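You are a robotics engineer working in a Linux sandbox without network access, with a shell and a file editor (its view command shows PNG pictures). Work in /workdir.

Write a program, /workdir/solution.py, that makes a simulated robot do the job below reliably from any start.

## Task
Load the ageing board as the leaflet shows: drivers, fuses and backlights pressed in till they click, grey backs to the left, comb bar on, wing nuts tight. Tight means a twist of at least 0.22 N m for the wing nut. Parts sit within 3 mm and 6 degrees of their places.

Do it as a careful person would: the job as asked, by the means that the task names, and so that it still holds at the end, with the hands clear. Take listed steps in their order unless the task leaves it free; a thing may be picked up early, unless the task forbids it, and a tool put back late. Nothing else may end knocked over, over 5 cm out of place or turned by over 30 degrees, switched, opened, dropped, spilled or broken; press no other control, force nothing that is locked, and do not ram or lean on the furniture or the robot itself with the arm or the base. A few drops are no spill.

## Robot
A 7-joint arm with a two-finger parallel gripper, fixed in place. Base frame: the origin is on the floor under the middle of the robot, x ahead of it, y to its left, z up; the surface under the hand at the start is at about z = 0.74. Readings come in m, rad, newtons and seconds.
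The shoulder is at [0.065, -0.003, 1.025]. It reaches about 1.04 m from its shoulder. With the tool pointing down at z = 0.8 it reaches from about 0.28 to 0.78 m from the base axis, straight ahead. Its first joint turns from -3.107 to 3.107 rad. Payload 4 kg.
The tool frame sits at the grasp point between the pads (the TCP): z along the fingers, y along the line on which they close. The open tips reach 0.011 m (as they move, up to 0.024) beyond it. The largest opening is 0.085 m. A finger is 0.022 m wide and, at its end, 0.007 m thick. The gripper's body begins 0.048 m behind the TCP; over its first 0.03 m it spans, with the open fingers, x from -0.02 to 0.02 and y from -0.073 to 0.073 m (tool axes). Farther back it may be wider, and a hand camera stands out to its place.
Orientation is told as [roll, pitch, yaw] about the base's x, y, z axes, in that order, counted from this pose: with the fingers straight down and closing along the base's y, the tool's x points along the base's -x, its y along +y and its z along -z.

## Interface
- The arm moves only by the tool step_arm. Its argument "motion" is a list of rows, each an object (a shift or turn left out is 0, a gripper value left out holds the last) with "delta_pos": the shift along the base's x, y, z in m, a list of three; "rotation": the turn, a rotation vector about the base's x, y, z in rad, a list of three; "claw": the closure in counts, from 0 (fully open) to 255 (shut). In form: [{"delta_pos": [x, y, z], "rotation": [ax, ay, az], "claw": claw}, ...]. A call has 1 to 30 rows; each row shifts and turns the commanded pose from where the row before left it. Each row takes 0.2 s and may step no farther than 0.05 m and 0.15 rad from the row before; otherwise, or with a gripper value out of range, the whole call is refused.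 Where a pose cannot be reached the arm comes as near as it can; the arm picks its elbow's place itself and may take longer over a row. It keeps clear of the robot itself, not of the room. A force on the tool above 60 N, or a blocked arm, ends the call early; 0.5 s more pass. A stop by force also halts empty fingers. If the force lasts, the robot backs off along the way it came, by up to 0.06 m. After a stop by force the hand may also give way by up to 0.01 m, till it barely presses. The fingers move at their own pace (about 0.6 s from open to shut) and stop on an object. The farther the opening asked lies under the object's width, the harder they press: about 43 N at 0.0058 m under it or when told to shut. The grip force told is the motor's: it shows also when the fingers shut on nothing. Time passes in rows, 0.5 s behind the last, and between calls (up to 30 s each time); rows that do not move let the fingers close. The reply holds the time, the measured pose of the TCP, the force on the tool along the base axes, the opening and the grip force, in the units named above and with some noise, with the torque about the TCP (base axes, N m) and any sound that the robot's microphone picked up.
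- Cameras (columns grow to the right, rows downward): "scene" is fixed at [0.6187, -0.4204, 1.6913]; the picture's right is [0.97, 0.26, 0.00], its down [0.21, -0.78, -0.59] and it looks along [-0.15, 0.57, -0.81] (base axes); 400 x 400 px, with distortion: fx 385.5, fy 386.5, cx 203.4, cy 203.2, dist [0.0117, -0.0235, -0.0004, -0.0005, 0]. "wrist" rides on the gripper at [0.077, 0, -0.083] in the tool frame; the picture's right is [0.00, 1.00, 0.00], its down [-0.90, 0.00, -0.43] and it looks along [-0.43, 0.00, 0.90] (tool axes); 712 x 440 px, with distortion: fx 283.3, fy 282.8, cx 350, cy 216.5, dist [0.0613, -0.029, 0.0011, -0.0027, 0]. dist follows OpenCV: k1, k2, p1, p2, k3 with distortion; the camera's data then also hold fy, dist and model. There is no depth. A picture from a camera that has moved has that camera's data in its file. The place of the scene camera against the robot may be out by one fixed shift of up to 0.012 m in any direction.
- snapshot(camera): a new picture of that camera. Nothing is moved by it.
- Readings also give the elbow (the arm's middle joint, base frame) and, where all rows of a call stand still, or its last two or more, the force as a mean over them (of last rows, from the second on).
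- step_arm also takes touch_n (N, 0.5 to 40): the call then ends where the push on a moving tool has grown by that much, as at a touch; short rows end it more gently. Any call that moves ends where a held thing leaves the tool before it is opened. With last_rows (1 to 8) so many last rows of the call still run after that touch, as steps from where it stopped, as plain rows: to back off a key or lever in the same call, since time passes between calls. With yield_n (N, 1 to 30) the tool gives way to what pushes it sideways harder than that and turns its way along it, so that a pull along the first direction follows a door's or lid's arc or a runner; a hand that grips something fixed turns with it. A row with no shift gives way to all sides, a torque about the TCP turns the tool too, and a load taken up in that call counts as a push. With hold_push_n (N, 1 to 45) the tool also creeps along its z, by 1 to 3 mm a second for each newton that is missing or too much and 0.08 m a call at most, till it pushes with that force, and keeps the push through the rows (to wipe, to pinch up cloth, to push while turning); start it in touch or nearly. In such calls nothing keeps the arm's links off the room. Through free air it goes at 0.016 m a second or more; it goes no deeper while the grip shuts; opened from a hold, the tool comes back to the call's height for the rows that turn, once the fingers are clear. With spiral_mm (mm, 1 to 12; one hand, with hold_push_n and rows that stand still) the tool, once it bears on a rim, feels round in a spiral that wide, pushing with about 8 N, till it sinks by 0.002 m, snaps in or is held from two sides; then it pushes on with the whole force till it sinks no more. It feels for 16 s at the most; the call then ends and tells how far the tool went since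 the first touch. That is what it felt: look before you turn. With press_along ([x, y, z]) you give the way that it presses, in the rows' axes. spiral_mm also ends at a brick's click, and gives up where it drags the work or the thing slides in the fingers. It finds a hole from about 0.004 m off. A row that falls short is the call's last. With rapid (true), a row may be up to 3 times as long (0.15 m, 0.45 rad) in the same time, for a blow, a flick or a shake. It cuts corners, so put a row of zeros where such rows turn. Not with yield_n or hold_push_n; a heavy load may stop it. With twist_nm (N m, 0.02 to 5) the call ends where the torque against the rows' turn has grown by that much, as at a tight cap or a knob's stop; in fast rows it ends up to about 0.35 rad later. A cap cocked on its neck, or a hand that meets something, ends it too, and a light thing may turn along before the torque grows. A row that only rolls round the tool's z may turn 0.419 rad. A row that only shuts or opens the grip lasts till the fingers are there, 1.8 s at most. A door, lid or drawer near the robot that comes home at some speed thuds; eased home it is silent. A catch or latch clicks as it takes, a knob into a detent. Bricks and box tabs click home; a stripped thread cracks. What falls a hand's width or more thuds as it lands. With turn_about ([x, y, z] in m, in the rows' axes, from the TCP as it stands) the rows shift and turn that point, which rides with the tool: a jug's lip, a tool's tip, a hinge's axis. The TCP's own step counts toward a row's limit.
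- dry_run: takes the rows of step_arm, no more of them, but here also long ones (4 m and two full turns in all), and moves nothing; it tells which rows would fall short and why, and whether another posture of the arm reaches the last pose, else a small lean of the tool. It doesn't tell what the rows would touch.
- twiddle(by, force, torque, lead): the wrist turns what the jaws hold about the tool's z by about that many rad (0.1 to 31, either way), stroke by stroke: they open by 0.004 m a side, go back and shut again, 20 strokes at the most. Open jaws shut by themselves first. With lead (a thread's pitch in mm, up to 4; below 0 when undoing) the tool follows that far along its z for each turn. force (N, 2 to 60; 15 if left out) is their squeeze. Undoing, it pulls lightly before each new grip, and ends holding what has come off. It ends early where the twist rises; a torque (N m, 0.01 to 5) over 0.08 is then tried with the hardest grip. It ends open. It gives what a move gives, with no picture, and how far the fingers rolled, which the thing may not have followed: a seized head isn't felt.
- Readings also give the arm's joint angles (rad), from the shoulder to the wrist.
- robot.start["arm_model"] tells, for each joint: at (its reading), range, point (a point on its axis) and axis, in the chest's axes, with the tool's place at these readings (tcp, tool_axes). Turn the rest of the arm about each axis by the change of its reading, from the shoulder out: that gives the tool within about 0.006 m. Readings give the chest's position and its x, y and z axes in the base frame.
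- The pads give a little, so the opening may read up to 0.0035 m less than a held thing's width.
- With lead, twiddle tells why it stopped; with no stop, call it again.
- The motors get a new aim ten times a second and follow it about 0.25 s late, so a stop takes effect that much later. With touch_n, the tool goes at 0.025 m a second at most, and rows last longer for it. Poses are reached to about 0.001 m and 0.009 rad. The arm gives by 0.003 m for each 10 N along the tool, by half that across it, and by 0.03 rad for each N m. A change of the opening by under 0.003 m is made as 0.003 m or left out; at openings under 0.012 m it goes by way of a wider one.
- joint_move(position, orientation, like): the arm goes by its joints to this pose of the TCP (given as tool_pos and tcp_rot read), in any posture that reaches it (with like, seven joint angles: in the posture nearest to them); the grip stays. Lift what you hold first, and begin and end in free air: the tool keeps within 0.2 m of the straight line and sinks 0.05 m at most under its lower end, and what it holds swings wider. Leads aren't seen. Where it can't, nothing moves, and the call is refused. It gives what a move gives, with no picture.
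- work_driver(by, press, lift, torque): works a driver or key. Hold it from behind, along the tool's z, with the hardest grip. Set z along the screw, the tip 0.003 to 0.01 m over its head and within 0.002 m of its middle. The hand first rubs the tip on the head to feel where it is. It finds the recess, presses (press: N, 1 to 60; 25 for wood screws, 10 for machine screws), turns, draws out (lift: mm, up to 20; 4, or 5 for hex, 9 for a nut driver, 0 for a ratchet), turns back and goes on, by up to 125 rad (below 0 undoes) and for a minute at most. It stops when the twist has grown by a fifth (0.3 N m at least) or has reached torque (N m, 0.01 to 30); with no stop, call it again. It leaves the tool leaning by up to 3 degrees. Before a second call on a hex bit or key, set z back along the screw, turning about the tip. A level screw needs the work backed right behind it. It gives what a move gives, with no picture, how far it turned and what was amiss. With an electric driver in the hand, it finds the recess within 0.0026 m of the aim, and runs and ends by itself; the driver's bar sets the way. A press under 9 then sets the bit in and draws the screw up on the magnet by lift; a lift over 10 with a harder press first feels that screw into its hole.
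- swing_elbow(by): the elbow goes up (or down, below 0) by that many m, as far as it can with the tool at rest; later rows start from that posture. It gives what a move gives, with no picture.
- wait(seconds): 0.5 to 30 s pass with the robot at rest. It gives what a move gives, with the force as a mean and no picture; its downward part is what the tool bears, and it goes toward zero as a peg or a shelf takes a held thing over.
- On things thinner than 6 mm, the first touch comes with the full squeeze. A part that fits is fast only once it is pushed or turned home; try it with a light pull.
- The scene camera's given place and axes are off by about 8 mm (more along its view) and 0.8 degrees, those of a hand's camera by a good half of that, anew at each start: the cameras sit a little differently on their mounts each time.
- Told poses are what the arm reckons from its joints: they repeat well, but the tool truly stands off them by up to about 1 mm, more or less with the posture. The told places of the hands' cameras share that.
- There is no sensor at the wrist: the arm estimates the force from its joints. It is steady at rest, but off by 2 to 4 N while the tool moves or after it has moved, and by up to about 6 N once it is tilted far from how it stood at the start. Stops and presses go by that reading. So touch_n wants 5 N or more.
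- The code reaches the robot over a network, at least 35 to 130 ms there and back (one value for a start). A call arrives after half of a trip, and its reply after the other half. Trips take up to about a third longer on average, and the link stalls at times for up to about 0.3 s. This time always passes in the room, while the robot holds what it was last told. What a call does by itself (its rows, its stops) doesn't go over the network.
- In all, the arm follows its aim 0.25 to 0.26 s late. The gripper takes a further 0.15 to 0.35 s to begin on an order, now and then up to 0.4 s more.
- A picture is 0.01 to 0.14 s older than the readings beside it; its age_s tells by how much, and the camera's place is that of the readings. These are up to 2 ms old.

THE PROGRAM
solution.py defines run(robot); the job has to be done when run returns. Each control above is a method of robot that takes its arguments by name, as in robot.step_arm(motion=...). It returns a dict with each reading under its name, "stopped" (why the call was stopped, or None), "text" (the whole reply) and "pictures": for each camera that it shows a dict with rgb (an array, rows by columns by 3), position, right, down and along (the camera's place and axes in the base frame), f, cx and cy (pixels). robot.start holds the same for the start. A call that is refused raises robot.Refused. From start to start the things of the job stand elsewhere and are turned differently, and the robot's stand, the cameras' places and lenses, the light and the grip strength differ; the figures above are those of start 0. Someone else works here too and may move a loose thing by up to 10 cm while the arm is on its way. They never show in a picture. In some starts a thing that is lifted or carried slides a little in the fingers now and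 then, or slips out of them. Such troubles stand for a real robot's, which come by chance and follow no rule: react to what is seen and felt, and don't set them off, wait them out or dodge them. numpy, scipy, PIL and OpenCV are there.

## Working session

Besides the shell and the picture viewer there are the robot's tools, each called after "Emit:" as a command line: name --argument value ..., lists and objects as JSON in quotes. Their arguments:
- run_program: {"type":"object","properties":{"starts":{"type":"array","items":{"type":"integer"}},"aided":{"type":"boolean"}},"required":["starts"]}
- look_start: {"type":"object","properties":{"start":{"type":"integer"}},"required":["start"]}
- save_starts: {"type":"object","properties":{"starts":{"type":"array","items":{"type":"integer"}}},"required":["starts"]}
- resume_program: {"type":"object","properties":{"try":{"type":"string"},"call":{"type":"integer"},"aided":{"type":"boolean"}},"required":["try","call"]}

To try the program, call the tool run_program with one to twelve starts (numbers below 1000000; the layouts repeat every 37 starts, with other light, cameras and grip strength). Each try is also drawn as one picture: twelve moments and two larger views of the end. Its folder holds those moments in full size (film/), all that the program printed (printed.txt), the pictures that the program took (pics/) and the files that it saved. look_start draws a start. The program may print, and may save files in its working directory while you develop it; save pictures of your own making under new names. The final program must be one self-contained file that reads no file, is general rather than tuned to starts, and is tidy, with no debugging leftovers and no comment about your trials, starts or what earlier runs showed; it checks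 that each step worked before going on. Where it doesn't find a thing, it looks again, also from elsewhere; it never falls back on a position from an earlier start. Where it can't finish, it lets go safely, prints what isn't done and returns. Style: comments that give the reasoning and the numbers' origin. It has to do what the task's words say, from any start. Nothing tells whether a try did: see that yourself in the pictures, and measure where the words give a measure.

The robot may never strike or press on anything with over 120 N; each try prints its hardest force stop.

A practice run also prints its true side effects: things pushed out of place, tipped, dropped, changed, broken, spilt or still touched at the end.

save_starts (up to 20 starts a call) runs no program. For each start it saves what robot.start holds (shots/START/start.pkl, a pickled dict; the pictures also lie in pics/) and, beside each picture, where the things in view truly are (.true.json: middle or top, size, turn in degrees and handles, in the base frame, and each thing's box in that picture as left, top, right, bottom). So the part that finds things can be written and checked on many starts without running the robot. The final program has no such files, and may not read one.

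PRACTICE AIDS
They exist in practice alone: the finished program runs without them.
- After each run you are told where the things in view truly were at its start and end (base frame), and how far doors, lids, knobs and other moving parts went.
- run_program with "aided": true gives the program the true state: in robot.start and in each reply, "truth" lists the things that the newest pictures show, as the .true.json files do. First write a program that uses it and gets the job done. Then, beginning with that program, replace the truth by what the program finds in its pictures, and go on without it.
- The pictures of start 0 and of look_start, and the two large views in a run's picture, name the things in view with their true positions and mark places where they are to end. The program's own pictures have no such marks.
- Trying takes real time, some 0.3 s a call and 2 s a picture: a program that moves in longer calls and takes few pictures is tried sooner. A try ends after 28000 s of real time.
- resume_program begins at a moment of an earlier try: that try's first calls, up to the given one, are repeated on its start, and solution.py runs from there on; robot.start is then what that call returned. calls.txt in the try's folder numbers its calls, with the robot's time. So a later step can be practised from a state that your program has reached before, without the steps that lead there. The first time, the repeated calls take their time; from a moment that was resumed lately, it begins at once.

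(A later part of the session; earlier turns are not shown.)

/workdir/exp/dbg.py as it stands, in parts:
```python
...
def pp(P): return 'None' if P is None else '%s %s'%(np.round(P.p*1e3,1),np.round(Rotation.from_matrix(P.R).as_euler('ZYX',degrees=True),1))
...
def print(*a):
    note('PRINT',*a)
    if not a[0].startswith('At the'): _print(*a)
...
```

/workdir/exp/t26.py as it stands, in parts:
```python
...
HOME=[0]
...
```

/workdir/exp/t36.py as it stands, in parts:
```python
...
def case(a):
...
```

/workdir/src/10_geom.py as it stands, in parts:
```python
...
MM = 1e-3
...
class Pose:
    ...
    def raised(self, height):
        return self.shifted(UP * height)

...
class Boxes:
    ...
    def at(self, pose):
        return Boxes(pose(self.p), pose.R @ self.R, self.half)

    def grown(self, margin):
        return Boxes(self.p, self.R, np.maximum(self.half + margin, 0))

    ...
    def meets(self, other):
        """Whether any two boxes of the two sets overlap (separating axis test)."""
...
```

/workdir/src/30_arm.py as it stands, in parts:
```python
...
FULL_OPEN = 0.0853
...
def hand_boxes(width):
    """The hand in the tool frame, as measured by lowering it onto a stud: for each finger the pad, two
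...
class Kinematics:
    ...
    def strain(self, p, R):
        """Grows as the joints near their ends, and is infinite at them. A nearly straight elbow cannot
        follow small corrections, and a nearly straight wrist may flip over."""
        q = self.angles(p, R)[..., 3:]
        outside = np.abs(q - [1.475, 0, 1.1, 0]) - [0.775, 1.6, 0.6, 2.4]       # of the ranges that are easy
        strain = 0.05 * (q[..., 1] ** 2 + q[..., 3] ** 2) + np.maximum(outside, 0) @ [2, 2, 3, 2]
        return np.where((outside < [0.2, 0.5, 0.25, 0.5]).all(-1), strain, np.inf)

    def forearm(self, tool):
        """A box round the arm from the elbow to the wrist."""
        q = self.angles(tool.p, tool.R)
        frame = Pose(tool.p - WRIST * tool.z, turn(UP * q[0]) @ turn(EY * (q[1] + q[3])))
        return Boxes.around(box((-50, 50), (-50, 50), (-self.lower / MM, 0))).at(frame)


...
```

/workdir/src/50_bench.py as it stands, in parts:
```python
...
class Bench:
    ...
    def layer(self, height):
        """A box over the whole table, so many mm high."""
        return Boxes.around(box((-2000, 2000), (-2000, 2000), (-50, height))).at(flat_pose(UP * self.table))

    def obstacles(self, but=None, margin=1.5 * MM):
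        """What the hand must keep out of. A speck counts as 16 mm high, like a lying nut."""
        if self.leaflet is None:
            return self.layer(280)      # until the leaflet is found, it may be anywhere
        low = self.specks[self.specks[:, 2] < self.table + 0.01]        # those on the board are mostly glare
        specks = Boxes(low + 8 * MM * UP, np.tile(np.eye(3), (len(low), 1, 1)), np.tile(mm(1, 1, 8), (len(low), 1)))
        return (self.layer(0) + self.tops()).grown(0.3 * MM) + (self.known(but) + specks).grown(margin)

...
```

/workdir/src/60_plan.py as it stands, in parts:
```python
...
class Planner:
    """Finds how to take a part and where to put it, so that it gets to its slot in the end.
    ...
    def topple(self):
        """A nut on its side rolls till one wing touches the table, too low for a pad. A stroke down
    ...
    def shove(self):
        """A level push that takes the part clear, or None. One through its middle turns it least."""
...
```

```bash
cd /workdir && cat src/40_things.py; cat exp/dbg.py; cat exp/t36.py
```

```text
# ---------------------------------------------------------------- the things of the job
# All sizes are in mm, measured in the hand camera's pictures by fitting these same models.
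# A fixture's frame lies in the middle of its top, with x to the right and y away from the robot.

COLOURS = ("white", "green", "orange")      # the leaflet's order
ZONES = (-78, 0, 78)
CARD_SOCKETS = [x + dx for x in ZONES for dx in (-26, 0, 26)]
STUDS = (-140, 140)
BOARD_HEIGHT, PLATE_HEIGHT = 21.5, 4        # of the tops over the table
SOCKET_HEIGHT, STUD_HEIGHT = 10, 106
PITCH = 1.25 * MM                           # of the studs' M8 thread


class Fixture:
    """A thing that stays put: its model, the box it stands on, and the boxes of what stands on that."""

    def __init__(self, marks, base, fittings):
        self.model, self.base, self.fittings = Model(marks), Boxes.around(base), Boxes.around(*fittings)


SOCKETS = ([centred(x - 17, -37, 11.3, 3.15, (0, SOCKET_HEIGHT)) for x in ZONES]
           + [centred(x + 19, -37, 10.5, 2.85, (0, SOCKET_HEIGHT)) for x in ZONES]
           + [centred(x, 23, 4.1, 13.3, (0, SOCKET_HEIGHT)) for x in CARD_SOCKETS])
STRIPES = [centred(x, -9.1, 37, 3.1, (-0.02, 0)) for x in ZONES]
PRINT = centred(0, 0, 150, 60, (-0.02, 0))
BOARD = Fixture([(s, DARK) for s in SOCKETS] + [(PRINT, GREENER)]
                + [(centred(x, -5, 37.25, 50.9, (-0.02, 0)), LINE) for x in ZONES],
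                centred(0, 0, 159, 65, (-BOARD_HEIGHT, 0)),
                SOCKETS + [rod(x, 18, (0, STUD_HEIGHT), 4) for x in STUDS]
                + [centred(x, 0, 10, 40, (-BOARD_HEIGHT, -15)) for x in (-166, 166)])      # its feet

PLATE_TOP, RACK_TOP = centred(0, 0, 87.85, 107.3, (-PLATE_HEIGHT, 0)), centred(0, 0, 97.8, 111.8, (-PLATE_HEIGHT, 0))
FUSE_SEATS = [flat_pose(mm(x, -31.6, 3)) for x in (-55, 0, 55)]
TUBE_SEATS = [flat_pose(mm(x, 74.4, 0)) for x in (-40, 40)]
CARD_SEATS = [flat_pose(mm(x, y, 0), 90 * DEG) for x in (65, 0, -65) for y in (-75, 0, 75)]
PLATE = Fixture([(PLATE_TOP, REDDER)], PLATE_TOP,
                [centred(x, y, 11.8, 3.7, (0, 10)) for x in (-55, 0, 55) for y in (18, -30.6)]
                + [rod(x, -77.5, (0, 5), 3.5) for x in (-40, 40)]                           # pegs
                + [rod(x, y, (0, 2), 4) for x in (-80, 80) for y in (-99, 99)])             # screws
RACK = Fixture([(RACK_TOP, REDDER)], RACK_TOP,
               [seat(centred(0, 0, 22.7, 5.2, (0, 24.5))) for seat in CARD_SEATS]
               + [rod(x, y, (0, 2), 4) for x in (-90, 90) for y in (-104, 104)])

# The leaflet is an A3 panel that leans back by 30 degrees on a flat foot. Its frame lies on the
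# table under the middle of its lower edge.
PANEL = Boxes.around(box((-211, 211), (0, 300), (-6, 0))).at(Pose(mm(0, 0, 5), turn(EX * 60 * DEG)))
LEAFLET = Model([(PANEL.corners()[0], PALER)])
LEAFLET_BOXES = PANEL + Boxes.around(box((-211, 211), (0, 200), (0, 6)))


def skin(solids, count):
    """Points spread evenly over the surfaces of convex solids, and the normals there."""
    hulls = [ConvexHull(solid) for solid in solids]
    faces = np.vstack([hull.points[hull.simplices] for hull in hulls])
    areas = np.cumsum(np.linalg.norm(np.cross(faces[:, 1] - faces[:, 0], faces[:, 2] - faces[:, 0]), axis=1))
    k = np.searchsorted(areas, (np.arange(count) + 0.5) / count * areas[-1])
    shares = np.random.default_rng(0).dirichlet((1, 1, 1), count)
    return np.einsum("nk,nki->ni", shares, faces[k]), np.vstack([hull.equations[:, :3] for hull in hulls])[k]


class Kind:
    """A kind of part. Its frame has the origin under its foot, z up as it is fitted, x its long way.

    body, blade: convex solids. The body has the part's colour; the blade, if any, goes into a socket.
    grips: (axis to close along, width, point to hold, how far the pads may reach past that point).
    spare_grips: more of them, good only for moving the part about.
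    rests: the turns from upright (rotation vectors in degrees) in which it can lie on a flat top.
    twins: the number of turns about z that leave it the same.
    slant: how far from its z the hand may point when it is fitted, in degrees.
    play: how far it can lean in its holder, in degrees.
    shiny: whether it is of bare metal, which mirrors its surroundings.
    """

    def __init__(self, name, body, blade, grips, rests, twins, slant, play=0, shiny=False, spare_grips=()):
        self.name, self.slant, self.play, self.shiny, solids = name, slant * DEG, play, shiny, body + blade
        self.clicks, (self.skin, self.normals), self.shell = bool(blade), skin(body, 240), skin(solids, 6000)[0]
        self.model, self.boxes = Model([(s, ANY) for s in solids]), Boxes.around(*solids)
        self.corners = np.vstack(solids)
        self.middle = (self.corners.min(0) + self.corners.max(0)) / 2
        self.radius = np.linalg.norm(self.corners - self.middle, axis=1).max()
        self.grips, self.spare_grips = ([(axis, width * MM, mm(*point), bite * MM) for axis, width, point, bite in some]
                                        for some in (grips, spare_grips))
        self.rests = [turn(np.multiply(r, DEG)) for r in rests]
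        self.lies = self.rests + [np.eye(3)] * ((0, 0, 0) not in rests)       # a holder keeps it upright
        # The half turns that leave the body as it is, though not the blade.
        self.flips = [Pose().turned(axis * np.pi, np.vstack(body).mean(0)) for axis in (0 * UP, EX, EY, UP)]
        self.twins = [flat_pose((0, 0, 0), a) for a in np.arange(twins) * 2 * np.pi / twins]

    def showing(self, normals, to_eye):
        """How much the points of its skin count in a view. Where metal mirrors the table, they hardly do."""
        facing = np.maximum(normals @ to_eye, 0)
        return facing * np.where(self.shiny & (2 * facing * normals[..., 2] < to_eye[2] + 0.1), 0.15, 1)

    def resting(self, R, point):
        """The pose with axes R that has its middle over `point` and its lowest corner level with it."""
        return pose_with(R, self.middle, point - UP * ((self.corners - self.middle) @ R[2]).min())

    def lying(self, point, yaw):
        """The part at rest over the point, in each way that it can lie and at each turn from `yaw` on."""
        step = 90 if self.radius > 0.03 else 20       # a long part's direction is plain to see
        return [self.resting(turn(UP * (yaw + more * DEG)) @ R, point) for R in self.lies
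                for more in range(0, 360 // len(self.twins) if abs(R[2, 2]) > 0.99 else 360, step)]


WING = [(8.1, 2.4), (12.15, 3.3), (18.8, 13.1), (17.6, 20.2), (12.3, 20.2), (6.9, 11.65)]
DRIVER = Kind("driver", [centred(0, 0, 11.8, 6.75, (8.1, 29.8))], [centred(0, 0, 8, 0.6, (0, 8.1))],
              [(EX, 24, (0, 0, 20), 9), (EY, 14, (0, 0, 20), 9), (UP, 30, (0, 0, 15), 6)],
              [(90, 0, 0), (0, 90, 0), (180, 0, 0)], twins=2, slant=60, spare_grips=[(UP, 21.7, (0, 0, 19), 3)])
FUSE = Kind("fuse", [centred(0, 0, 9.5, 2.5, (7, 20))], [centred(0, 0, 7.3, 0.4, (0, 7))],
            [(EY, 5, (0, 0, 15.5), 5.5), (EX, 19, (0, 0, 14.5), 4)],
            [(90, 0, 0), (0, 90, 0), (180, 0, 0)], twins=2, slant=60, play=8)
# A backlight's grey back is on its +y side; its tab is 5 mm off the middle, so it has no twin.
CARD = Kind("backlight", [centred(0, 0, 19, 1.5, (8, 85))], [centred(5, 0, 10, 0.6, (0, 8))],
            [(EY, 3, (5, 0, 76), 7), (EX, 38, (0, 0, 76), 8)],
            [(90, 0, 0), (-90, 0, 0), (0, 90, 0), (0, -90, 0)], twins=1, slant=75, play=2,
            spare_grips=[(EX, 38, (0, 0, z), 7) for z in (46, 17)]
            + [(EY, 3, (x, 0, z), 5) for x in (-13, 13) for z in (76, 46, 17)])
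EITHER_WAY = [Pose(), flat_pose((0, 0, 0), np.pi)]
TUBE = Kind("spacer tube", [rod(0, 0, (0, 82), 9)], [], [(EX, 18, (0, 0, 72), 8)],
            [(0, 0, 0), (90, 0, 0)], twins=12, slant=75, shiny=True,
            spare_grips=[(EX, 18, (0, 0, z), 7) for z in (41, 10)])
BAR = Kind("comb bar", [centred(0, 0, 153, 12, (0, 14))], [], [(EY, 24, (0, 0, 10.5), 3.5)],
           [(0, 0, 0)], twins=2, slant=25)
NUT = Kind("wing nut", [rod(0, 0, (0, 10.4), 8)] + [mm(*[(s * x, y, z) for x, z in WING for y in (-2, 2)])
                                                     for s in (-1, 1)], [],
           [(EX, 37.6, (0, 0, 13.5), 8)],
           [(0, 0, 0), (90, 0, 0), (121.4, 0, 0), (180, 0, 0)], twins=2, slant=3, shiny=True,
           spare_grips=[(EY, 16, (0, 0, 5), 4)])


class Part:
    """One part. Its pose is None while its place is not known, and while it is in the hand."""

    def __init__(self, kind, colour, pose=None):
        self.kind, self.colour, self.pose = kind, colour, pose
        self.likely = None          # the pose to look for it in first
        self.fitted = False
        self.given_up = 0           # how often
        self.pushed_at = []         # where it lay each time it was pushed
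        self.measured = False       # in depth, by several pictures; else its holder gave the pose

    def doubt(self, likely):
        """The part has to be looked for before it is handled again."""
        self.pose, self.likely = None, likely

    def pushes_near(self, point):
        return sum(np.exp(-span(point - other) / 0.012) for other in self.pushed_at)

    @property
    def colours(self):
        return {self.colour, "white"} if self.kind is CARD else {self.colour}      # grey counts as white

    @property
    def seated(self):
        """Whether it stands in a holder or a socket; nothing else keeps a part upright on its blade."""
        return self.kind.clicks and self.pose.tilt < 15 * DEG

    @property
    def middle(self):
        return self.pose(self.kind.middle)


class Slot:
    """A place on the board: the pose of the part that is home there, and the height (mm) of the
    socket or stud at which the part's foot first meets it."""

    def __init__(self, name, kind, colour, place, mouth, yaw=0.0):
        self.name, self.kind, self.colour = name, kind, colour
        self.pose, self.depth = flat_pose(mm(*place), yaw), (mouth - place[2]) * MM


def leaflet_steps(zone_colours):
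    """The slots in the leaflet's order. In each zone the driver is on the left and the fuse on the
    right; a backlight turned by 90 degrees has its grey back to the left."""
    zones = [(colour, ZONES[zone_colours.index(colour)]) for colour in COLOURS]
    ends = list(zip(("left", "right"), STUDS))
    return ([Slot(f"{c} driver", DRIVER, c, (x - 17, -38, 2), SOCKET_HEIGHT) for c, x in zones]
            + [Slot(f"fuse of the {c} zone", FUSE, "purple", (x + 19, -38, 3), SOCKET_HEIGHT) for c, x in zones]
            + [Slot(f"{c} backlight {k + 1}", CARD, c, (x + 26 * (k - 1), 18, 2), SOCKET_HEIGHT, 90 * DEG)
               for c, x in zones for k in range(3)]
            + [Slot(f"{end} spacer tube", TUBE, "white", (x, 18, 0), STUD_HEIGHT) for end, x in ends]
            + [Slot("comb bar", BAR, "blue", (0, 18, 82), STUD_HEIGHT)]
            + [Slot(f"{end} wing nut", NUT, "white", (x, 18, 96), STUD_HEIGHT) for end, x in ends])


# ---- development logging (not part of the final program)
import pickle, time, traceback
np.set_printoptions(suppress=True, precision=2, linewidth=200)
_F=open('log.txt','w'); LOG=[]; _N=[0]; _T0=time.process_time(); JOB=[None]
def note(*a):
    _F.write(' '.join(map(str,a))+'\n'); _F.flush()
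def pp(P): return 'None' if P is None else '%s %s'%(np.round(P.p*1e3,1),np.round(Rotation.from_matrix(P.R).as_euler('ZYX',degrees=True),1))
import warnings; warnings.filterwarnings('ignore',message='Gimbal')
def _st(o):
    if isinstance(o,Pose): return ('Pose',o.p,o.R)
    return o
_call=Arm.call
def _dbg(self,name,**a):
    s=_call(self,name,**a); r=self.reply; _N[0]+=1
    if name=='swing_elbow': note('    #%d swing q=%s'%(_N[0],self.joints)); return s
    known=('mean force','time_s','tool_pos','tcp_rot','contact_force','wrist_torque','width','grasp_force','joint angles','elbow','chest','joints allow')
    extra=[l[:200] for l in r['text'].split('\n') if not l.startswith(known+('stops so far',))]
    extra=[('touch' if 'changed by as much as was asked' in l else l) for l in extra]
    e=(self.pose.p-self.aim.p)*1e3; er=turn_between(self.aim.R,self.pose.R)/DEG
    note('    #%d %s%s t=%.0f p=%s e=%s er=%s F=%s Tz=%s w=%.1f'%(_N[0],len(a['motion']) if 'motion' in a else name,{k:v for k,v in a.items() if k not in('motion','position','orientation','like','press_along')} or '',r['time_s'],np.round(np.array(r['tool_pos'])*1e3,1),e.round(1),er.round(1),self.force,r['wrist_torque'][2],r['width']*1e3),extra or '')
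    return s
Arm.call=_dbg
class _Rob:
    def __init__(s,r): s._r=r
    def __getattr__(s,k): return getattr(s._r,k)
    def snapshot(s,**k):
        r=s._r.snapshot(**k); _N[0]+=1; s.truth=r.get('truth'); return r
_shoot=Eyes.shoot
def _sh(self):
    v=_shoot(self); v.n=_N[0]; v.truth=self.arm.robot.truth
    b=self.bench; j=JOB[0]
    LOG.append(dict(n=v.n,gain=self.gain,mount=_st(self.mount),tool=_st(self.arm.pose),width=self.arm.width,truth=v.truth,q=self.arm.reply['joint angles'],
        fix=[_st(x) for x in (b.board,b.plate,b.rack,b.leaflet)],table=b.table,rim=b.rim and b.rim.points[b.rim.vertices],zones=b.zone_colours,specks=(b.specks.astype('f4'),b.speck_colours.astype('i1')),
        parts=[(p.kind.name,p.colour,_st(p.pose),p.fitted) for p in b.parts],held=(j.part.kind.name,_st(j.held)) if j.part else None))
    note('    #%d picture'%v.n)
    return v
Eyes.shoot=_sh
WORD={'driver':'driver','fuse':'fuse','backlight':'backlight','spacer tube':'tube','comb bar':'comb','wing nut':'nut'}
def vs(view,kind,pose):
    ts=[t for t in (view.truth or []) if WORD[kind.name] in t['name']]
    if not ts or pose is None: return ''
    t=min(ts,key=lambda t:np.linalg.norm(np.array(t['centre'])-pose(kind.middle)))
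    return 'TRUTH %s d=%s tilt %s/%.0f yaw %s'%(t['name'][IN_VIEW],((np.array(t['centre'])-pose(kind.middle))*1e3).round(1),t['tilt'],pose.tilt/DEG,t['yaw'])
def _wrap(cls,name,after=None,before=None):
    f=getattr(cls,name)
    def g(*a,**k):
        if before: note(before(*a,**k))
        t=time.process_time()
        try: r=f(*a,**k)
        except Trouble as e:
            note('  !! %s.%s: %r'%(cls.__name__,name,e)); raise
        if after: note(after(r,*a,**k),'(%.1fs)'%(time.process_time()-t))
        return r
    setattr(cls,name,g)
_wrap(Bench,'calibrate',lambda r,s,v,h:'CAL mount %s board %s'%(pp(r),pp(s.board)))
_wrap(Eyes,'survey',lambda r,s:'SURVEY %s specks %d cards %s'%([pp(s.bench.board.inv()@x) for x in (s.bench.plate,s.bench.rack,s.bench.leaflet)],len(s.bench.specks),[p.colour[0]+('' if p.pose.y@s.bench.board.x<0 else '!') for p in s.bench.parts if p.kind is CARD]))
_wrap(Eyes,'match',lambda r,s,v,im,p,g,h=():'  match #%d %s %s g=%d n=%d score %.2f %s %s'%(v[0].n,p.colour,p.kind.name,len(g),len(h),r[0],pp(r[1]),vs(v[-1],p.kind,r[1])))
_wrap(Eyes,'examine',before=lambda s,p,pt,*a,**k:'  examine for %s %s at %s'%(p.colour,p.kind.name,(pt*1e3).round()))
_wrap(Eyes,'refit',lambda r,s,v,p,*a,**k:'  refit #%d %s share %.2f moved %s rot %s %s'%(v.n,p.kind.name,r[1],((r[0](p.kind.middle)-p.middle)*1e3).round(1),(turn_between(p.pose.R,r[0].R)/DEG).round(1),vs(v,p.kind,r[0])))
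_wrap(Eyes,'board_near',lambda r,s,v,slot,l:'  board_near #%d d=%s'%(v.n,(((r@slot.pose).p-(s.bench.board@slot.pose).p)*1e3).round(1)))
_wrap(Eyes,'in_hand',lambda r,s,v,k,h,f,pr=False:'  in_hand #%d foot d(tool)=%s rot %s share %s %s'%(v.n,((r.p-h.p)*1e3).round(1),(turn_between(h.R,r.R)/DEG).round(1),'%.2f/%.2f'%(_SH[0],max(_SH)) if _SH else '',vs(v,k,s.arm.pose@r)),before=lambda *a:_SH.clear() or '    #in')
_SH=[]; _fp=fit_pose
def fit_pose(*a,**k):
    r=_fp(*a,**k); _SH.append(r[1]); return r
def _plan(r,s,ch):
    if r is None: return '  plan NONE %s'%pp(s.part.pose)
    g,end=r; ish=np.allclose(end.p,s.home.p); a=s.part.pose@g.hand; b=end@g.hand
    return '  plan %s w=%.0f/%.0f d=%.1f yaw %.0f lean %.0f roll %.0f -> %s yaw %.0f lean %.0f at %s tilt %.0f'%(s.kind.name,g.width*1e3,g.opening*1e3,g.depth*1e3,wrap(stance(a)[0]-bearing(a.p))/DEG,stance(a)[1]/DEG,np.arcsin(a.y[2])/DEG,'HOME' if ish else 'stage',wrap(stance(b)[0]-bearing(b.p))/DEG,stance(b)[1]/DEG,(end.p*1e3).round(),end.tilt/DEG)
_wrap(Planner,'plan',_plan)
_wrap(Job,'load',before=lambda s,slot:'== %s'%slot.name)
_wrap(Job,'pick'); _wrap(Job,'insert'); _wrap(Job,'secure'); _wrap(Mover,'go')
_wrap(Job,'line_up',lambda r,s,*a:'  line_up tool home %s'%(r.p*1e3).round(1))
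for _m in ('plug','slide_on','start_thread'): _wrap(Job,_m,lambda r,s,tool,slot:'  seat %s %s d=%s'%(slot.name,r,((s.arm.pose.p-tool.p)*1e3).round(1)))
_init=Job.__init__
def _ji(self,robot):
    _init(self,_Rob(robot)); JOB[0]=self
Job.__init__=_ji
_run=run
def run(robot):
    try: _run(robot)
    except Exception:
        note(traceback.format_exc()); print(traceback.format_exc()[-200:])
    note('END cpu %.0f'%(time.process_time()-_T0))
    pickle.dump(LOG,open('log.pkl','wb'))
_wrap(Eyes,'feel_board',lambda r,s:'FEEL %s %.1f'%(r,s.bench.board.p[2]*1e3))
_wrap(Job,'recover',lambda r,s,p:'  recovered likely %s'%pp(p.likely))
_wrap(Job,'set_down')
_wrap(Job,'tighten',lambda r,s:'  tighten %s'%r)
_wrap(Job,'push_home',lambda r,s,p:'  push_home %s'%s.clicked())
_wrap(Job,'load',lambda r,s,slot:'  loaded' if r else 'FAILED %s'%slot.name)
_wrap(Planner,'shove',lambda r,s:'  drag '+str(r and (pp(r[0]),(r[1]*1e3).round())))
_wrap(Job,'shove'); _wrap(Planner,'topple',lambda r,s:'  topple '+str((pp(r[0]),(r[1]*1e3).round())) if r else '    #no')
_wrap(Bench,'enter',lambda r,s,p,pose:'  ENTER %s %s %s'%(p.colour,p.kind.name,pp(pose)))
_wrap(Arm,'push',lambda r,s,f:'  push %d F=%s %s'%(f,s.force,'CLICK' if 'snap' in s.sounds else ''))
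_print=print
def print(*a):
    note('PRINT',*a)
    if not a[0].startswith('At the'): _print(*a)
_wrap(Mover,'touch',lambda r,s,*a:'  touch %.1f'%(r*1e3))
_wrap(Mover,'unwind',before=lambda s:'  UNWIND %s'%s.arm.joints)
_wrap(Job,'sink',lambda r,s,tool,*a:'  sink %s d=%s'%(r,((s.arm.pose.p-tool.p)*1e3).round(1)))
# t36.py run:n ... : why there is no plan (first NOPLAN at or after picture n)
__name__='x'
exec(open('/workdir/exp/np.py').read()); exec(open('/workdir/exp/t26.py').read().split("exec(open('/workdir/exp/dev.py').read())")[1].split("if __name__")[0])
def case(a):
    run,n=a.split(':'); run=run.replace('s','_start'); n=int(n); k=None
    for l in open(f'/workdir/runs/{run}/log.txt'):
        m=re.match(r'    #(\d+) picture',l)
        if m: k=int(m[1])
        if l.startswith('== '): slot=l[3:].strip()
        if l.startswith('  ENTER') and k>=n: break
    ns=[e['n'] for e in loadlog(run) if e['n']>=k]
    return scene(run,k,slot,parse_pose(l))
if 'quiet' not in globals():
  ims=[]
  for a in sys.argv[1:]:
    j,p,slot=case(a); b=j.bench; HOME[0]=b.board@slot.pose; P=Planner(j.mover,p,HOME[0])
    G=list(grasps_of(p.kind,p.pose,b.under(p.middle)[2],p.kind.grips+p.kind.spare_grips,SHIFTS))
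    t=time.time(); d=P.topple() or P.shove(); t=time.time()-t
    print(a,p.kind.name,pp(p.pose),'spots',len(P.spots),'holders',len(b.empty_holders(p)),len(G),collections.Counter(why(P,g,p.pose) for g in G).most_common(5),show(P.plan(0),p),d and ((d[1]*1e3).round(),round(stance(d[0])[1]/DEG)),'%.0fs'%t)
    im=topview(j,p,0.15,1100,d and p.kind.boxes.at(p.pose.shifted(d[1]))+hand_boxes(MM)[[0,4,9]].at(d[0])); cv2.putText(im,a,(5,20),0,0.5,(0,0,255),1); ims.append(im)
  montage(ims,4)
```

```bash
cd /workdir && cat src/70_eyes.py; cat ev.sh mv.sh
```

```text
# ---------------------------------------------------------------- looking

class Eyes:
    """Takes pictures with the hand camera, and finds and measures things in them."""

    # Sight lines in the tool frame that pass the open fingers: one for a single picture, and three
    # that are 35 to 45 degrees apart for measuring in depth.
    AHEAD = [unit([-0.2, 0, 1])]
    TRIPLE = [unit([-0.1, 0.45, 1]), unit([-0.6, 0, 1]), unit([-0.1, -0.45, 1])]
    # Points to look at (board frame) that cover the table as far as the arm reaches.
    SURVEY = [(-0.3, -0.12), (-0.5, 0), (-0.25, 0.1), (0, 0.1), (0, -0.12), (0.22, -0.12), (0.22, 0.12),
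              (0.42, 0.12), (0.42, -0.12)]

    def __init__(self, mover):
        self.mover, self.arm, self.bench = mover, mover.arm, mover.bench
        self.mount, self.gain = Pose(), np.ones(3)

    def shoot(self):
        """A picture, balanced by the table top: exposure and colour cast change between pictures."""
        picture = self.arm.robot.snapshot(camera="wrist")["pictures"]["wrist"]
        colours = np.asarray(picture["rgb"], float)[::3, ::3, :3].reshape(-1, 3)
        r, g, b = (colours * self.gain).T
        teal = (g > 1.5 * r) & (b > 0.72 * g) & (b < 1.1 * g) & (g > 25)
        if teal.mean() > 0.04:
            self.gain = TABLE_COLOUR / np.median(colours[teal], axis=0)
        return View(picture, hand_boxes(self.arm.width)[IN_VIEW].at(self.arm.pose), self.gain, self.mount)

    def viewpoints(self, point, lines, heights, sides=(0, 40, -40, 80, -80, 120, -120),
                   leans=(15, 25, 35, 45, 5, -10), part=None):
        """Poses, all turned alike, from which the camera sees the point along each of the lines.
        Poses with something else in the way are taken only if there are no others."""
        obstacles, hand = self.bench.obstacles(margin=0).grown(12 * MM), hand_boxes(FULL_OPEN)
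        screens = self.bench.known(but=part).grown(6 * MM) if self.bench.leaflet else Boxes.around()
        screens = screens[screens.p[:, 2] + screens.extent()[:, 2] > point[2] + 0.04].planes()
        for hidden, height, side, lean in itertools.product((0, 1, 3), heights, sides, leans):
            R = hand_axes(heading(bearing(point) + side * DEG), lean * DEG)
            eyes = [point + sight * height / sight[2] for sight in lines @ R.T]
            poses = [pose_with(R, CAMERA, eye) for eye in eyes]
            if (sum(blocked(eye, point[None], screens)[0] for eye in eyes) <= hidden
                    and all(self.mover.possible(pose, hand, obstacles) for pose in poses)):
                return poses
        return []

    def look(self, point, lines, heights, **options):
        views = []
        for pose in self.viewpoints(point, lines, heights, **options):
            with contextlib.suppress(Trouble):      # the other pictures may do
                self.mover.go(pose, FULL_OPEN)
                views.append(self.shoot())
        return views

    def scan(self, height, shift=(0, 0)):
        """Pictures from all over the table."""
        return [view for x, y in self.SURVEY for view in
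                self.look(self.bench.board([x + shift[0], y + shift[1], -0.02]), self.AHEAD, [height, 0.42])]

    def map_table(self, views):
        self.bench.map_specks(views, flat_pose(self.bench.board.p, bearing(self.bench.board.x)), 0.7, 0.4)

    def feel_board(self):
        """Pictures can hardly tell a lower board from a camera that sits lower on the hand, so the
        board's height is taken from a light touch on a bare part of it."""
        bench = self.bench
        rise = self.mover.touch(bench.board @ flat_pose(mm(0, -15, 0)), 6 * MM)
        self.mover.rise()
        if abs(rise) < 5 * MM:
            bench.board = bench.board.raised(rise)
        return abs(rise) < 5 * MM

    def survey(self):
        """Finds the fixtures, calibrates the camera on the board, and maps the loose things."""
        arm, bench = self.arm, self.bench
        arm.move(arm.aim.raised(max(0, bench.table + 0.4 - arm.aim.p[2])), opening=FULL_OPEN)
        high, = self.viewpoints(np.array([0.55, 0.1, bench.table]), self.AHEAD, [0.55])
        arm.joint_move(high, arm.kinematics.angles(high.p, high.R))
        views = [self.shoot()]
        others = [(0.5, -0.3), (0.35, 0.45), (0.6, 0.2)]
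        while not bench.find_board(views[-1:]):
            if not others:
                raise Trouble("the board was not found")
            views += self.look(np.array([*others.pop(), bench.table]), self.AHEAD, [0.5])
        views += self.scan(0.42)
        if not bench.find_surroundings(views):
            bench.leaflet = None
            views += self.scan(0.48, (-0.1, 0.05))
            if not bench.find_surroundings(views):
                raise Trouble("the parts' holders were not found")
        bench.take_stock(views)
        # The camera's seat shows only between views in which the hand is turned very differently.
        for side, leans in ((-90, (45, 35, 25)), (-90, (-10, 0)), (0, (20,)), (90, (-10, 0)), (90, (45, 35, 25))):
            sides = [(bearing(bench.board.y) - bearing(bench.board.p)) / DEG + side]
            views += self.look(bench.board.p, self.AHEAD, [0.22, 0.26, 0.3], sides=sides, leans=leans)
        self.mount = bench.calibrate(views, 5)
        bench.take_stock(views)
        if self.feel_board():
            self.mount = bench.calibrate(views, 0.02)
        bench.find_rim(views)
        bench.fit_surroundings(views, (8, 5, 3, 2))
        bench.take_stock(views)
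        self.map_table(views)

    # Loose parts.

    def match(self, views, images, part, guesses, heap=()):
        """Fits the part's model from each guess, and narrows the guesses down. Returns the best pose
        and its score: the share of its outline that lies on edges, less what the evidence in
        `images` speaks against it, and less a little for specks of the heap that it leaves unexplained."""
        kind, screens = part.kind, self.bench.known(but=part)
        screens = screens.near(guesses[0].p, 0.2)

        def judged(guess, shift, swing, reaches, wary=False):
            pose, score = fit_pose(views, kind.model, guess, shift, swing, reaches, kind.middle,
                                   screens=screens, spacing=max(3, 60 * kind.radius), wary=wary)
            score -= 0.2 * np.mean([not view.sees(view.pixels(pose([kind.middle])))[0] for view in views])
            # The true pose has a support of 0 (a nut, with its hole) to 1; edges of other things give -0.3 or less.
            score -= np.interp(self.bench.support(views, images, part, pose), (-0.5, -0.1, 0.5), (0.5, 0.1, 0))
            if len(heap):
                score -= 0.5 * (1 - kind.boxes.at(pose).grown(5 * MM).holds(heap + 7 * MM * UP).mean())
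            return score, pose

        for keep, *freedom in ((10, (5, 5, 2), (4, 4, 8), (9, 5)), (3, (2, 2, 2), (6, 6, 5), (5, 4, 3)),
                               (1, (1, 1, 1), (3, 3, 3), (3, 2))):
            fits = sorted((judged(guess, *freedom) for guess in guesses), key=lambda f: -f[0])[:keep]
            guesses = [pose for _, pose in fits]
        score, pose = fits[0]
        if kind is TUBE and pose.tilt > 20 * DEG:       # it is round, so its x may as well be level
            pose = pose.turned(turn_onto(pose.x, level(np.cross(UP, pose.z))), pose.p)
        if kind.clicks:
            # Only the blade tells which way round the part is. Where that is hidden, it is as it was before.
            stayed = part.likely and np.linalg.norm(pose(kind.middle) - part.likely(kind.middle)) < 0.01
            _, pose = max((judged(pose @ flip, (0.3, 0.3, 0.3), (0.5, 0.5, 0.5), (3, 2), True) for flip in kind.flips),
                          key=lambda f: f[0] + (0.01 * (f[1].R * part.likely.R).sum() if stayed else 0))
        # That a part lies flat tells its height and tilt better than the pictures do.
        if flat := self.bench.laid_flat(kind, pose):
            flat_score, flat = judged(flat, (1.5, 1.5, 0.05), (0.05, 0.05, 2), (4, 3, 2))
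            if flat_score > score - 0.1:
                return max(score, flat_score), flat
        return score, pose

    def sightings(self, views, part, point):
        """What the views may show at the point, as (score, pose, part); the quickest tests come first."""
        bench, size = self.bench, part.kind.radius + 0.1
        images = functools.cache(lambda some: [bench.evidence(view, some) for view in views])
        bench.map_specks(views, flat_pose(point), size, size)
        if part.likely and span(part.likely(part.kind.middle) - point) < 0.01:
            yield *self.match(views, images(part), part, [part.likely]), part
        # Any of the missing parts, lying flat on a heap of specks of its colour.
        for other in {(p.kind, p.colour): p for p in [*bench.parts, part] if p.pose is None}.values():
            for heap in [h for h in bench.heaps(other) if span(h.mean(0) - point) < other.kind.radius + 0.01][:1]:
                long_way = bearing(np.linalg.eigh(np.cov(heap[:, :2].T))[1][:, 1])
                guesses = other.kind.lying(bench.under(heap.mean(0)), long_way)
                yield *self.match(views, images(other), other, guesses, heap), other
        # The part itself, further off or propped up on something.
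        for spots in bench.glimpses(views, images(part), part, point)[:3]:
            guesses = bench.tumbled(views, images(part), part.kind, spots)[:100]
            flat = part.kind.lying(bench.under(guesses[0](part.kind.middle)), bearing(guesses[0].z))
            yield *self.match(views, images(part), part, flat + guesses), part

    def examine(self, part, point, side=0):
        """Looks closely at a point where the part may be, and enters whichever missing part is there.
        The right model mostly scores over 0.7 and a wrong one under 0.5; a doubtful case gets a
        second look from another side."""
        heights, views = np.array([0.17, 0.21, 0.26, 0.32]) + max(0, part.kind.radius - 0.09), []
        for more, enough in ((0, 0.7), (70, 0.58)):
            sides = sorted(range(-120, 121, 40), key=lambda s: abs(wrap((s - side - more) * DEG)))
            views += self.look(point, self.TRIPLE, heights, sides=sides, part=part)
            best = (0, None, None)
            for score, pose, other in self.sightings(views, part, point) if views else ():
                if other.kind is not DRIVER or lamp_colour(colour_at(views, pose([DRIVER.middle]))) == other.colour:
                    best = max(best, (score, other, pose), key=lambda sighting: sighting[0])
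                if best[0] > 0.8:
                    break
            score, other, pose = best
            if score > enough:
                return self.bench.enter(other, pose)
            if score < 0.35:
                break
            point = pose(other.kind.middle)

    def leads(self, part, tried):
        """Points at which the part may be, the best first: where it is likely to be, then the heaps of
        specks of its colour. A heap counts for less if it is far from there, if it has been looked at
        before, or if it is on the board, where most are glare."""
        likely, worths = part.likely(part.kind.middle) if part.likely else None, {}
        for heap in self.bench.heaps(part):
            point = heap.mean(0) + 7 * MM * UP
            worths[np.log(min(len(heap), 2000 * part.kind.radius)) - 2 * (point[2] > self.bench.table + 0.02)
                   - (0 if likely is None else 10 * span(point - likely))
                   - 2 * sum(span(point - other) < 0.03 for other in tried)] = point
        return [likely] * bool(part.likely) + [worths[worth] for worth in sorted(worths, reverse=True)]

    def find(self, part):
        """Follows the leads to a part; then it maps the whole table again, from nearer and from other
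        places, and follows them from other sides."""
        tried = []
        for height, shift, side in ((None, None, 0), (0.36, (0.03, 0.03), -70), (0.28, (-0.06, -0.03), 70),
                                    (0.28, (0.1, 0.08), -30)):
            if part.pose is None and height:
                self.map_table(self.scan(height, shift))
            first = len(tried)
            while part.pose is None and len(tried) < first + 4:
                points = [p for p in self.leads(part, tried) if all(span(p - t) > 0.015 for t in tried[first:])]
                if not points:
                    break
                tried.append(points[0])
                self.examine(part, points[0], side)
        return part.pose is not None

    # Measuring from one picture.

    def refit(self, view, part):
        """The part's pose and the share of its outline that the view bears out. One picture tells
        little about depth and tilt, so these are held to what is known; only in its holder may a
        part lean either way on its foot."""
        pivot, axes, swing, leans = part.kind.middle, np.eye(3), (0.3, 0.3, 0.7), (0,)
        if part.kind.play and not part.measured:
            pivot, axes, swing, leans = np.zeros(3), part.pose.R, (part.kind.play / 2, 0.1, 1), (0, -1, 1)
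        return max((fit_pose([view], part.kind.model, part.pose @ Pose(R=turn(EX * lean * part.kind.play * DEG)),
                             (1.5, 1.5, 0.4), swing, (8, 5, 3, 2), pivot, axes, screens=self.bench.known(but=part))
                    for lean in leans), key=lambda f: f[1])

    def confirm(self, part):
        """Whether a part that has just been let go is seen in its pose: from here, or on a closer look."""
        pose, part.measured = part.pose, True
        if self.refit(self.shoot(), part)[1] > 0.4:
            return True
        part.doubt(pose)
        return self.find(part) and np.linalg.norm(part.middle - pose(part.kind.middle)) < 3 * MM

    def board_near(self, view, slot, load):
        """The board's pose as it looks from here. This takes out the arm's own error, which is up
        to 1 mm and changes with its posture."""
        bench = self.bench
        pose, share = fit_pose([view], BOARD.model, bench.board, (1, 1, 0.5), (0.05, 0.05, 0.15), (5, 3, 2),
                               slot.pose.p * [1, 1, 0], screens=load + bench.placed(), spacing=5)
        return pose if share > 0.4 else bench.board

    def in_hand(self, view, kind, held, first, pressed=False):
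        """The held part's pose in the tool frame. It can have slid down between the pads at any time
        since it was taken with the tool at `first`. Only a press can also have pushed it up, or turned
        it between them. The greater the change, the better it has to fit the picture."""
        if kind is BAR:     # its ends are out of view, and its sides alone tell nothing new
            return held
        tool = self.arm.pose
        ups = [rising(tool), tool.R @ first.R.T @ rising(first)]
        ups = [*ups, unit(sum(ups))] if ups[0] @ ups[1] < 0.9 else ups[:1]
        slides = [(0, UP)] + list(itertools.product((3, 6, 9), ups)) + [(-3, ups[0]), (-6, ups[0])] * pressed
        pads, fits = tool([0, 0, tip_reach(self.arm.width) - 5 * MM]), [(0.3, tool @ held)]
        # Beside the dark pads an edge can seem 1 px off, which in depth would make 5 mm. So the fit
        # hardly moves the part along the line of sight, and near misses count as hits.
        sight = unit(pads - view.pose.p)
        axes = np.column_stack([np.cross(tool.y, sight), tool.y, sight])
        for (slid, up), turned in itertools.product(slides, (0, -7, 7, -14, 14) if pressed else (0,)):
            guess = (tool @ held).shifted(-slid * MM * up).turned(tool.y * turned * DEG, pads)
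            pose, share = fit_pose([view], kind.model, guess, (0.8, 0.3, 0.3), (0.4, 2 if turned else 0.8, 0.3),
                                   (4, 3, 3), guess.inv()(pads), axes, tolerance=1.8)
            share -= (0.04 + 0.1 * (up @ sight) ** 16 + 0.01 * abs(slid)) * (slid != 0)
            fits.append((share - (0.15 + 0.005 * abs(turned)) * (turned != 0), pose))
        pose = max(fits, key=lambda f: f[0])[1]
        if kind is CARD:        # in the hand nothing hides its tab, which tells which way round it is
            shares = [fit_pose([view], kind.model, pose @ flip, (0.1,) * 3, (0.1,) * 3, (2,), wary=True)[1]
                      for flip in kind.flips]
            if max(shares) > max(shares[0] + 0.06, 0.7):
                pose = pose @ kind.flips[np.argmax(shares)]
        return tool.inv() @ pose
#!/bin/sh
# ev.sh run from-pattern [width]: events only
sed -n "/$2/,\$p" /workdir/runs/$1/log.txt | grep -v "^    #" | sed 's/ ([0-9].[0-9]s)//; s/  */ /g' | cut -c1-${3:-170}
#!/bin/sh
# mv.sh run from to: all lines between two call numbers
sed -n "/^    #$2 /,/^    #$3 /p" /workdir/runs/$1/log.txt | grep -v picture | sed "s/'stops so far[^']*'//; s/ er=\[[^]]*\]//; s/ ([0-9].[0-9]s)//; s/  */ /g; s/hold_push_n/push/; s/; the commanded pose is now the measured one//; s/\[\]//; s/ Tz=[^ ]*//; s/approached as far as the arm can//" | cut -c1-${4:-200}
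```

```bash
cd /workdir && grep -n -v "^    #" runs/031_start13/log.txt | sed -n '/#49[0-9]/,$p' | head -40 | cut -c1-220; python exp/t36.py 031s13:496 031s4:612 031s4:420 031s13:204
```

```text
700:  match #498 white wing nut g=1 n=0 score -0.32 [798.4 153.  748.9] [ 81.7  -3.3 -36.9]  (0.0s)
701:  match #498 white wing nut g=154 n=0 score 0.77 [837.2 143.6 739.7] [-67.  -0.   0.]  (1.8s)
702:  match #498 white wing nut g=154 n=0 score -0.02 [694.4 207.3 744.5] [110.2   4.3   4.8]  (1.7s)
703:  match #498 white wing nut g=154 n=0 score -0.11 [659.6 165.7 819.8] [138.6  48.   96.4]  (1.8s)
704:  ENTER white wing nut [837.2 143.6 739.7] [-67.  -0.   0.] (0.0s)
706:  plan NONE [837.2 143.6 739.7] [-67.  -0.   0.] (0.7s)
707:  drag ('[835.3 177.  778.3] [-30. -25. 180.]', array([ -8., -14.,   0.])) (4.6s)
708:  !! Mover.go: Trouble('there is no clear way for the hand')
709:  !! Job.shove: Trouble('there is no clear way for the hand')
710:PRINT At the right wing nut: there is no clear way for the hand.
712:  recovered likely [837.2 143.6 739.7] [-67.  -0.   0.] (0.0s)
713:  examine for white wing nut at [837. 144. 750.]
723:  match #510 white wing nut g=1 n=0 score 0.88 [837.2 143.4 739.7] [-66.6   0.    0. ]  (0.1s)
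724:  ENTER white wing nut [837.2 143.4 739.7] [-66.6   0.    0. ] (0.0s)
726:  plan NONE [837.2 143.4 739.7] [-66.6   0.    0. ] (0.7s)
727:  drag ('[835.3 176.9 778.3] [-30. -25. 180.]', array([ -8., -14.,   0.])) (11.8s)
728:  !! Mover.go: Trouble('there is no clear way for the hand')
729:  !! Job.shove: Trouble('there is no clear way for the hand')
730:PRINT At the right wing nut: there is no clear way for the hand.
732:  recovered likely [837.2 143.4 739.7] [-66.6   0.    0. ] (0.0s)
733:  examine for white wing nut at [837. 143. 750.]
742:  match #519 white wing nut g=1 n=0 score 0.88 [837.1 143.4 739.7] [-66.6   0.    0. ]  (0.1s)
743:  ENTER white wing nut [837.1 143.4 739.7] [-66.6   0.    0. ] (0.0s)
745:  plan NONE [837.1 143.4 739.7] [-66.6   0.    0. ] (0.7s)
746:  drag ('[835.1 176.9 778.3] [-30. -25. 180.]', array([ -8., -14.,   0.])) (11.6s)
747:  !! Mover.go: Trouble('there is no clear way for the hand')
748:  !! Job.shove: Trouble('there is no clear way for the hand')
749:PRINT At the right wing nut: there is no clear way for the hand.
751:  recovered likely [837.1 143.4 739.7] [-66.6   0.    0. ] (0.0s)
752:  examine for white wing nut at [837. 143. 750.]
761:  match #528 white wing nut g=1 n=0 score 0.88 [837.2 143.5 739.7] [-66.5   0.    0. ]  (0.1s)
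762:  ENTER white wing nut [837.2 143.5 739.7] [-66.5   0.    0. ] (0.0s)
764:  plan NONE [837.2 143.5 739.7] [-66.5   0.    0. ] (0.7s)
765:  drag ('[835.3 177.  778.3] [-30. -25. 180.]', array([ -8., -14.,   0.])) (11.8s)
766:  !! Mover.go: Trouble('there is no clear way for the hand')
767:  !! Job.shove: Trouble('there is no clear way for the hand')
768:PRINT At the right wing nut: there is no clear way for the hand.
770:  recovered likely [837.2 143.5 739.7] [-66.5   0.    0. ] (0.0s)
771:  examine for white wing nut at [837. 144. 750.]
780:  match #537 white wing nut g=1 n=0 score 0.87 [837.1 143.5 739.7] [-66.6   0.    0. ]  (0.1s)
031s13:496 wing nut [837.2 143.6 739.7] [-67.   0.   0.] spots 7 holders 0 1270 [('strain', 345), ('hit:body+knuckle+l2+l3+pad', 175), ('hit:body+knuckle+l2+l3+pad+wrist', 107), ('hit:body+pad', 104), ('hit:body+knuckle+l3+pad', 82)] None (array([ -8., -14.,   0.]), 25) 4s
031s4:612 wing nut [595.  190.4 747.5] [-10.1 -11.8 -89.3] spots 7 holders 0 798 [('hit:body+knuckle+l1+l2+l3+pad+wrist', 388), ('hit:body+cam+knuckle+l1+l2+l3+pad+wrist', 86), ('hit:l1+l2+l3+pad+wrist', 49), ('hit:cam+l1+l2+l3+pad', 48), ('hit:l1+l2+pad+wrist', 44)] None (array([  1.,   4., -11.]), -25) 0s
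031s4:420 wing nut [457.5 168.2 747.4] [144.7  17.  -90. ] spots 7 holders 0 645 [('hit:l1+pad', 259), ('hit:pad', 110), ('hit:l1+l2+pad', 61), ('hit:l2+pad', 46), ('hit:l2', 22)] w=37/47 d=3.4 yaw 35 lean -0 roll 0 -> stage yaw -30 lean -0 tilt 90 (array([ -2.,  -3., -12.]), 0) 0s
031s13:204 wing nut [380.4 460.3 748.1] [154.4 -19.3  90.8] spots 7 holders 0 661 [('hit:body+knuckle+l1+l2+l3+pad+wrist', 259), ('hit:body+cam+knuckle+l1+l2+l3+pad+wrist', 166), ('hit:body+knuckle+l3+pad', 29), ('hit:body+cam+knuckle+l1+l2+l3+pad', 26), ('hit:body+knuckle+l1+l2+l3+pad', 25)] None (array([  2.,   4., -13.]), 25) 0s
```

View /workdir/v/a.png

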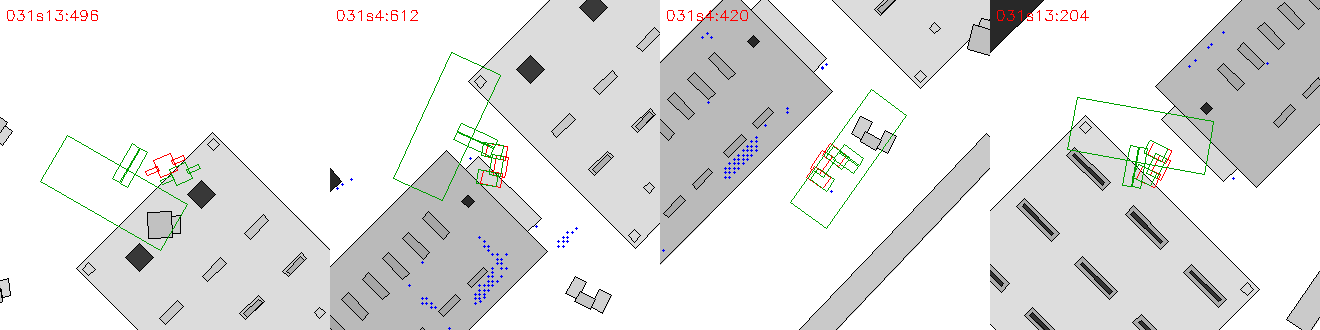

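```bash
cd /workdir && cat > exp/t45.py <<'EOF'
quiet=1
exec(open('/workdir/exp/t36.py').read())
for a in sys.argv[1:]:
    j,p,slot=case(a); b=j.bench; HOME[0]=b.board@slot.pose; P=Planner(j.mover,p,HOME[0])
    d=P.topple() or P.shove()
    print(a,d and (pp(d[0]),d[1]))
    if not d: continue
    goal=d[0].raised(0.0115); m=j.mover; K=m.arm.kinematics
    ob=(b.obstacles(margin=0)+b.layer(22)).grown(12*MM); hand=hand_boxes(FULL_OPEN)+hand_boxes(MM)
    for h in range(0,20,2):
        q=goal.raised(h/100); print(h,'%.2f'%K.strain(q.p,q.R),hand.at(q).meets(ob),K.forearm(q).meets(ob))
EOF
python exp/t45.py 031s13:496 031s4:612
```

```text
031s13:496 ('[835.3 177.  778.3] [-30. -25. 180.]', array([-0.008, -0.014,  0.   ]))
0 0.33 True False
2 0.36 True False
4 0.40 True False
6 inf True False
8 inf False False
10 inf False False
12 inf False False
14 inf False False
16 inf False False
18 inf False False
031s4:612 ('[620.8 220.2 785.1] [ 65.  25. 180.]', array([ 0.001,  0.004, -0.011]))
0 0.26 True False
2 0.32 True False
4 0.49 True False
6 0.69 True False
8 inf True False
10 inf False False
12 inf False False
14 inf False False
16 inf False False
18 inf False False
```

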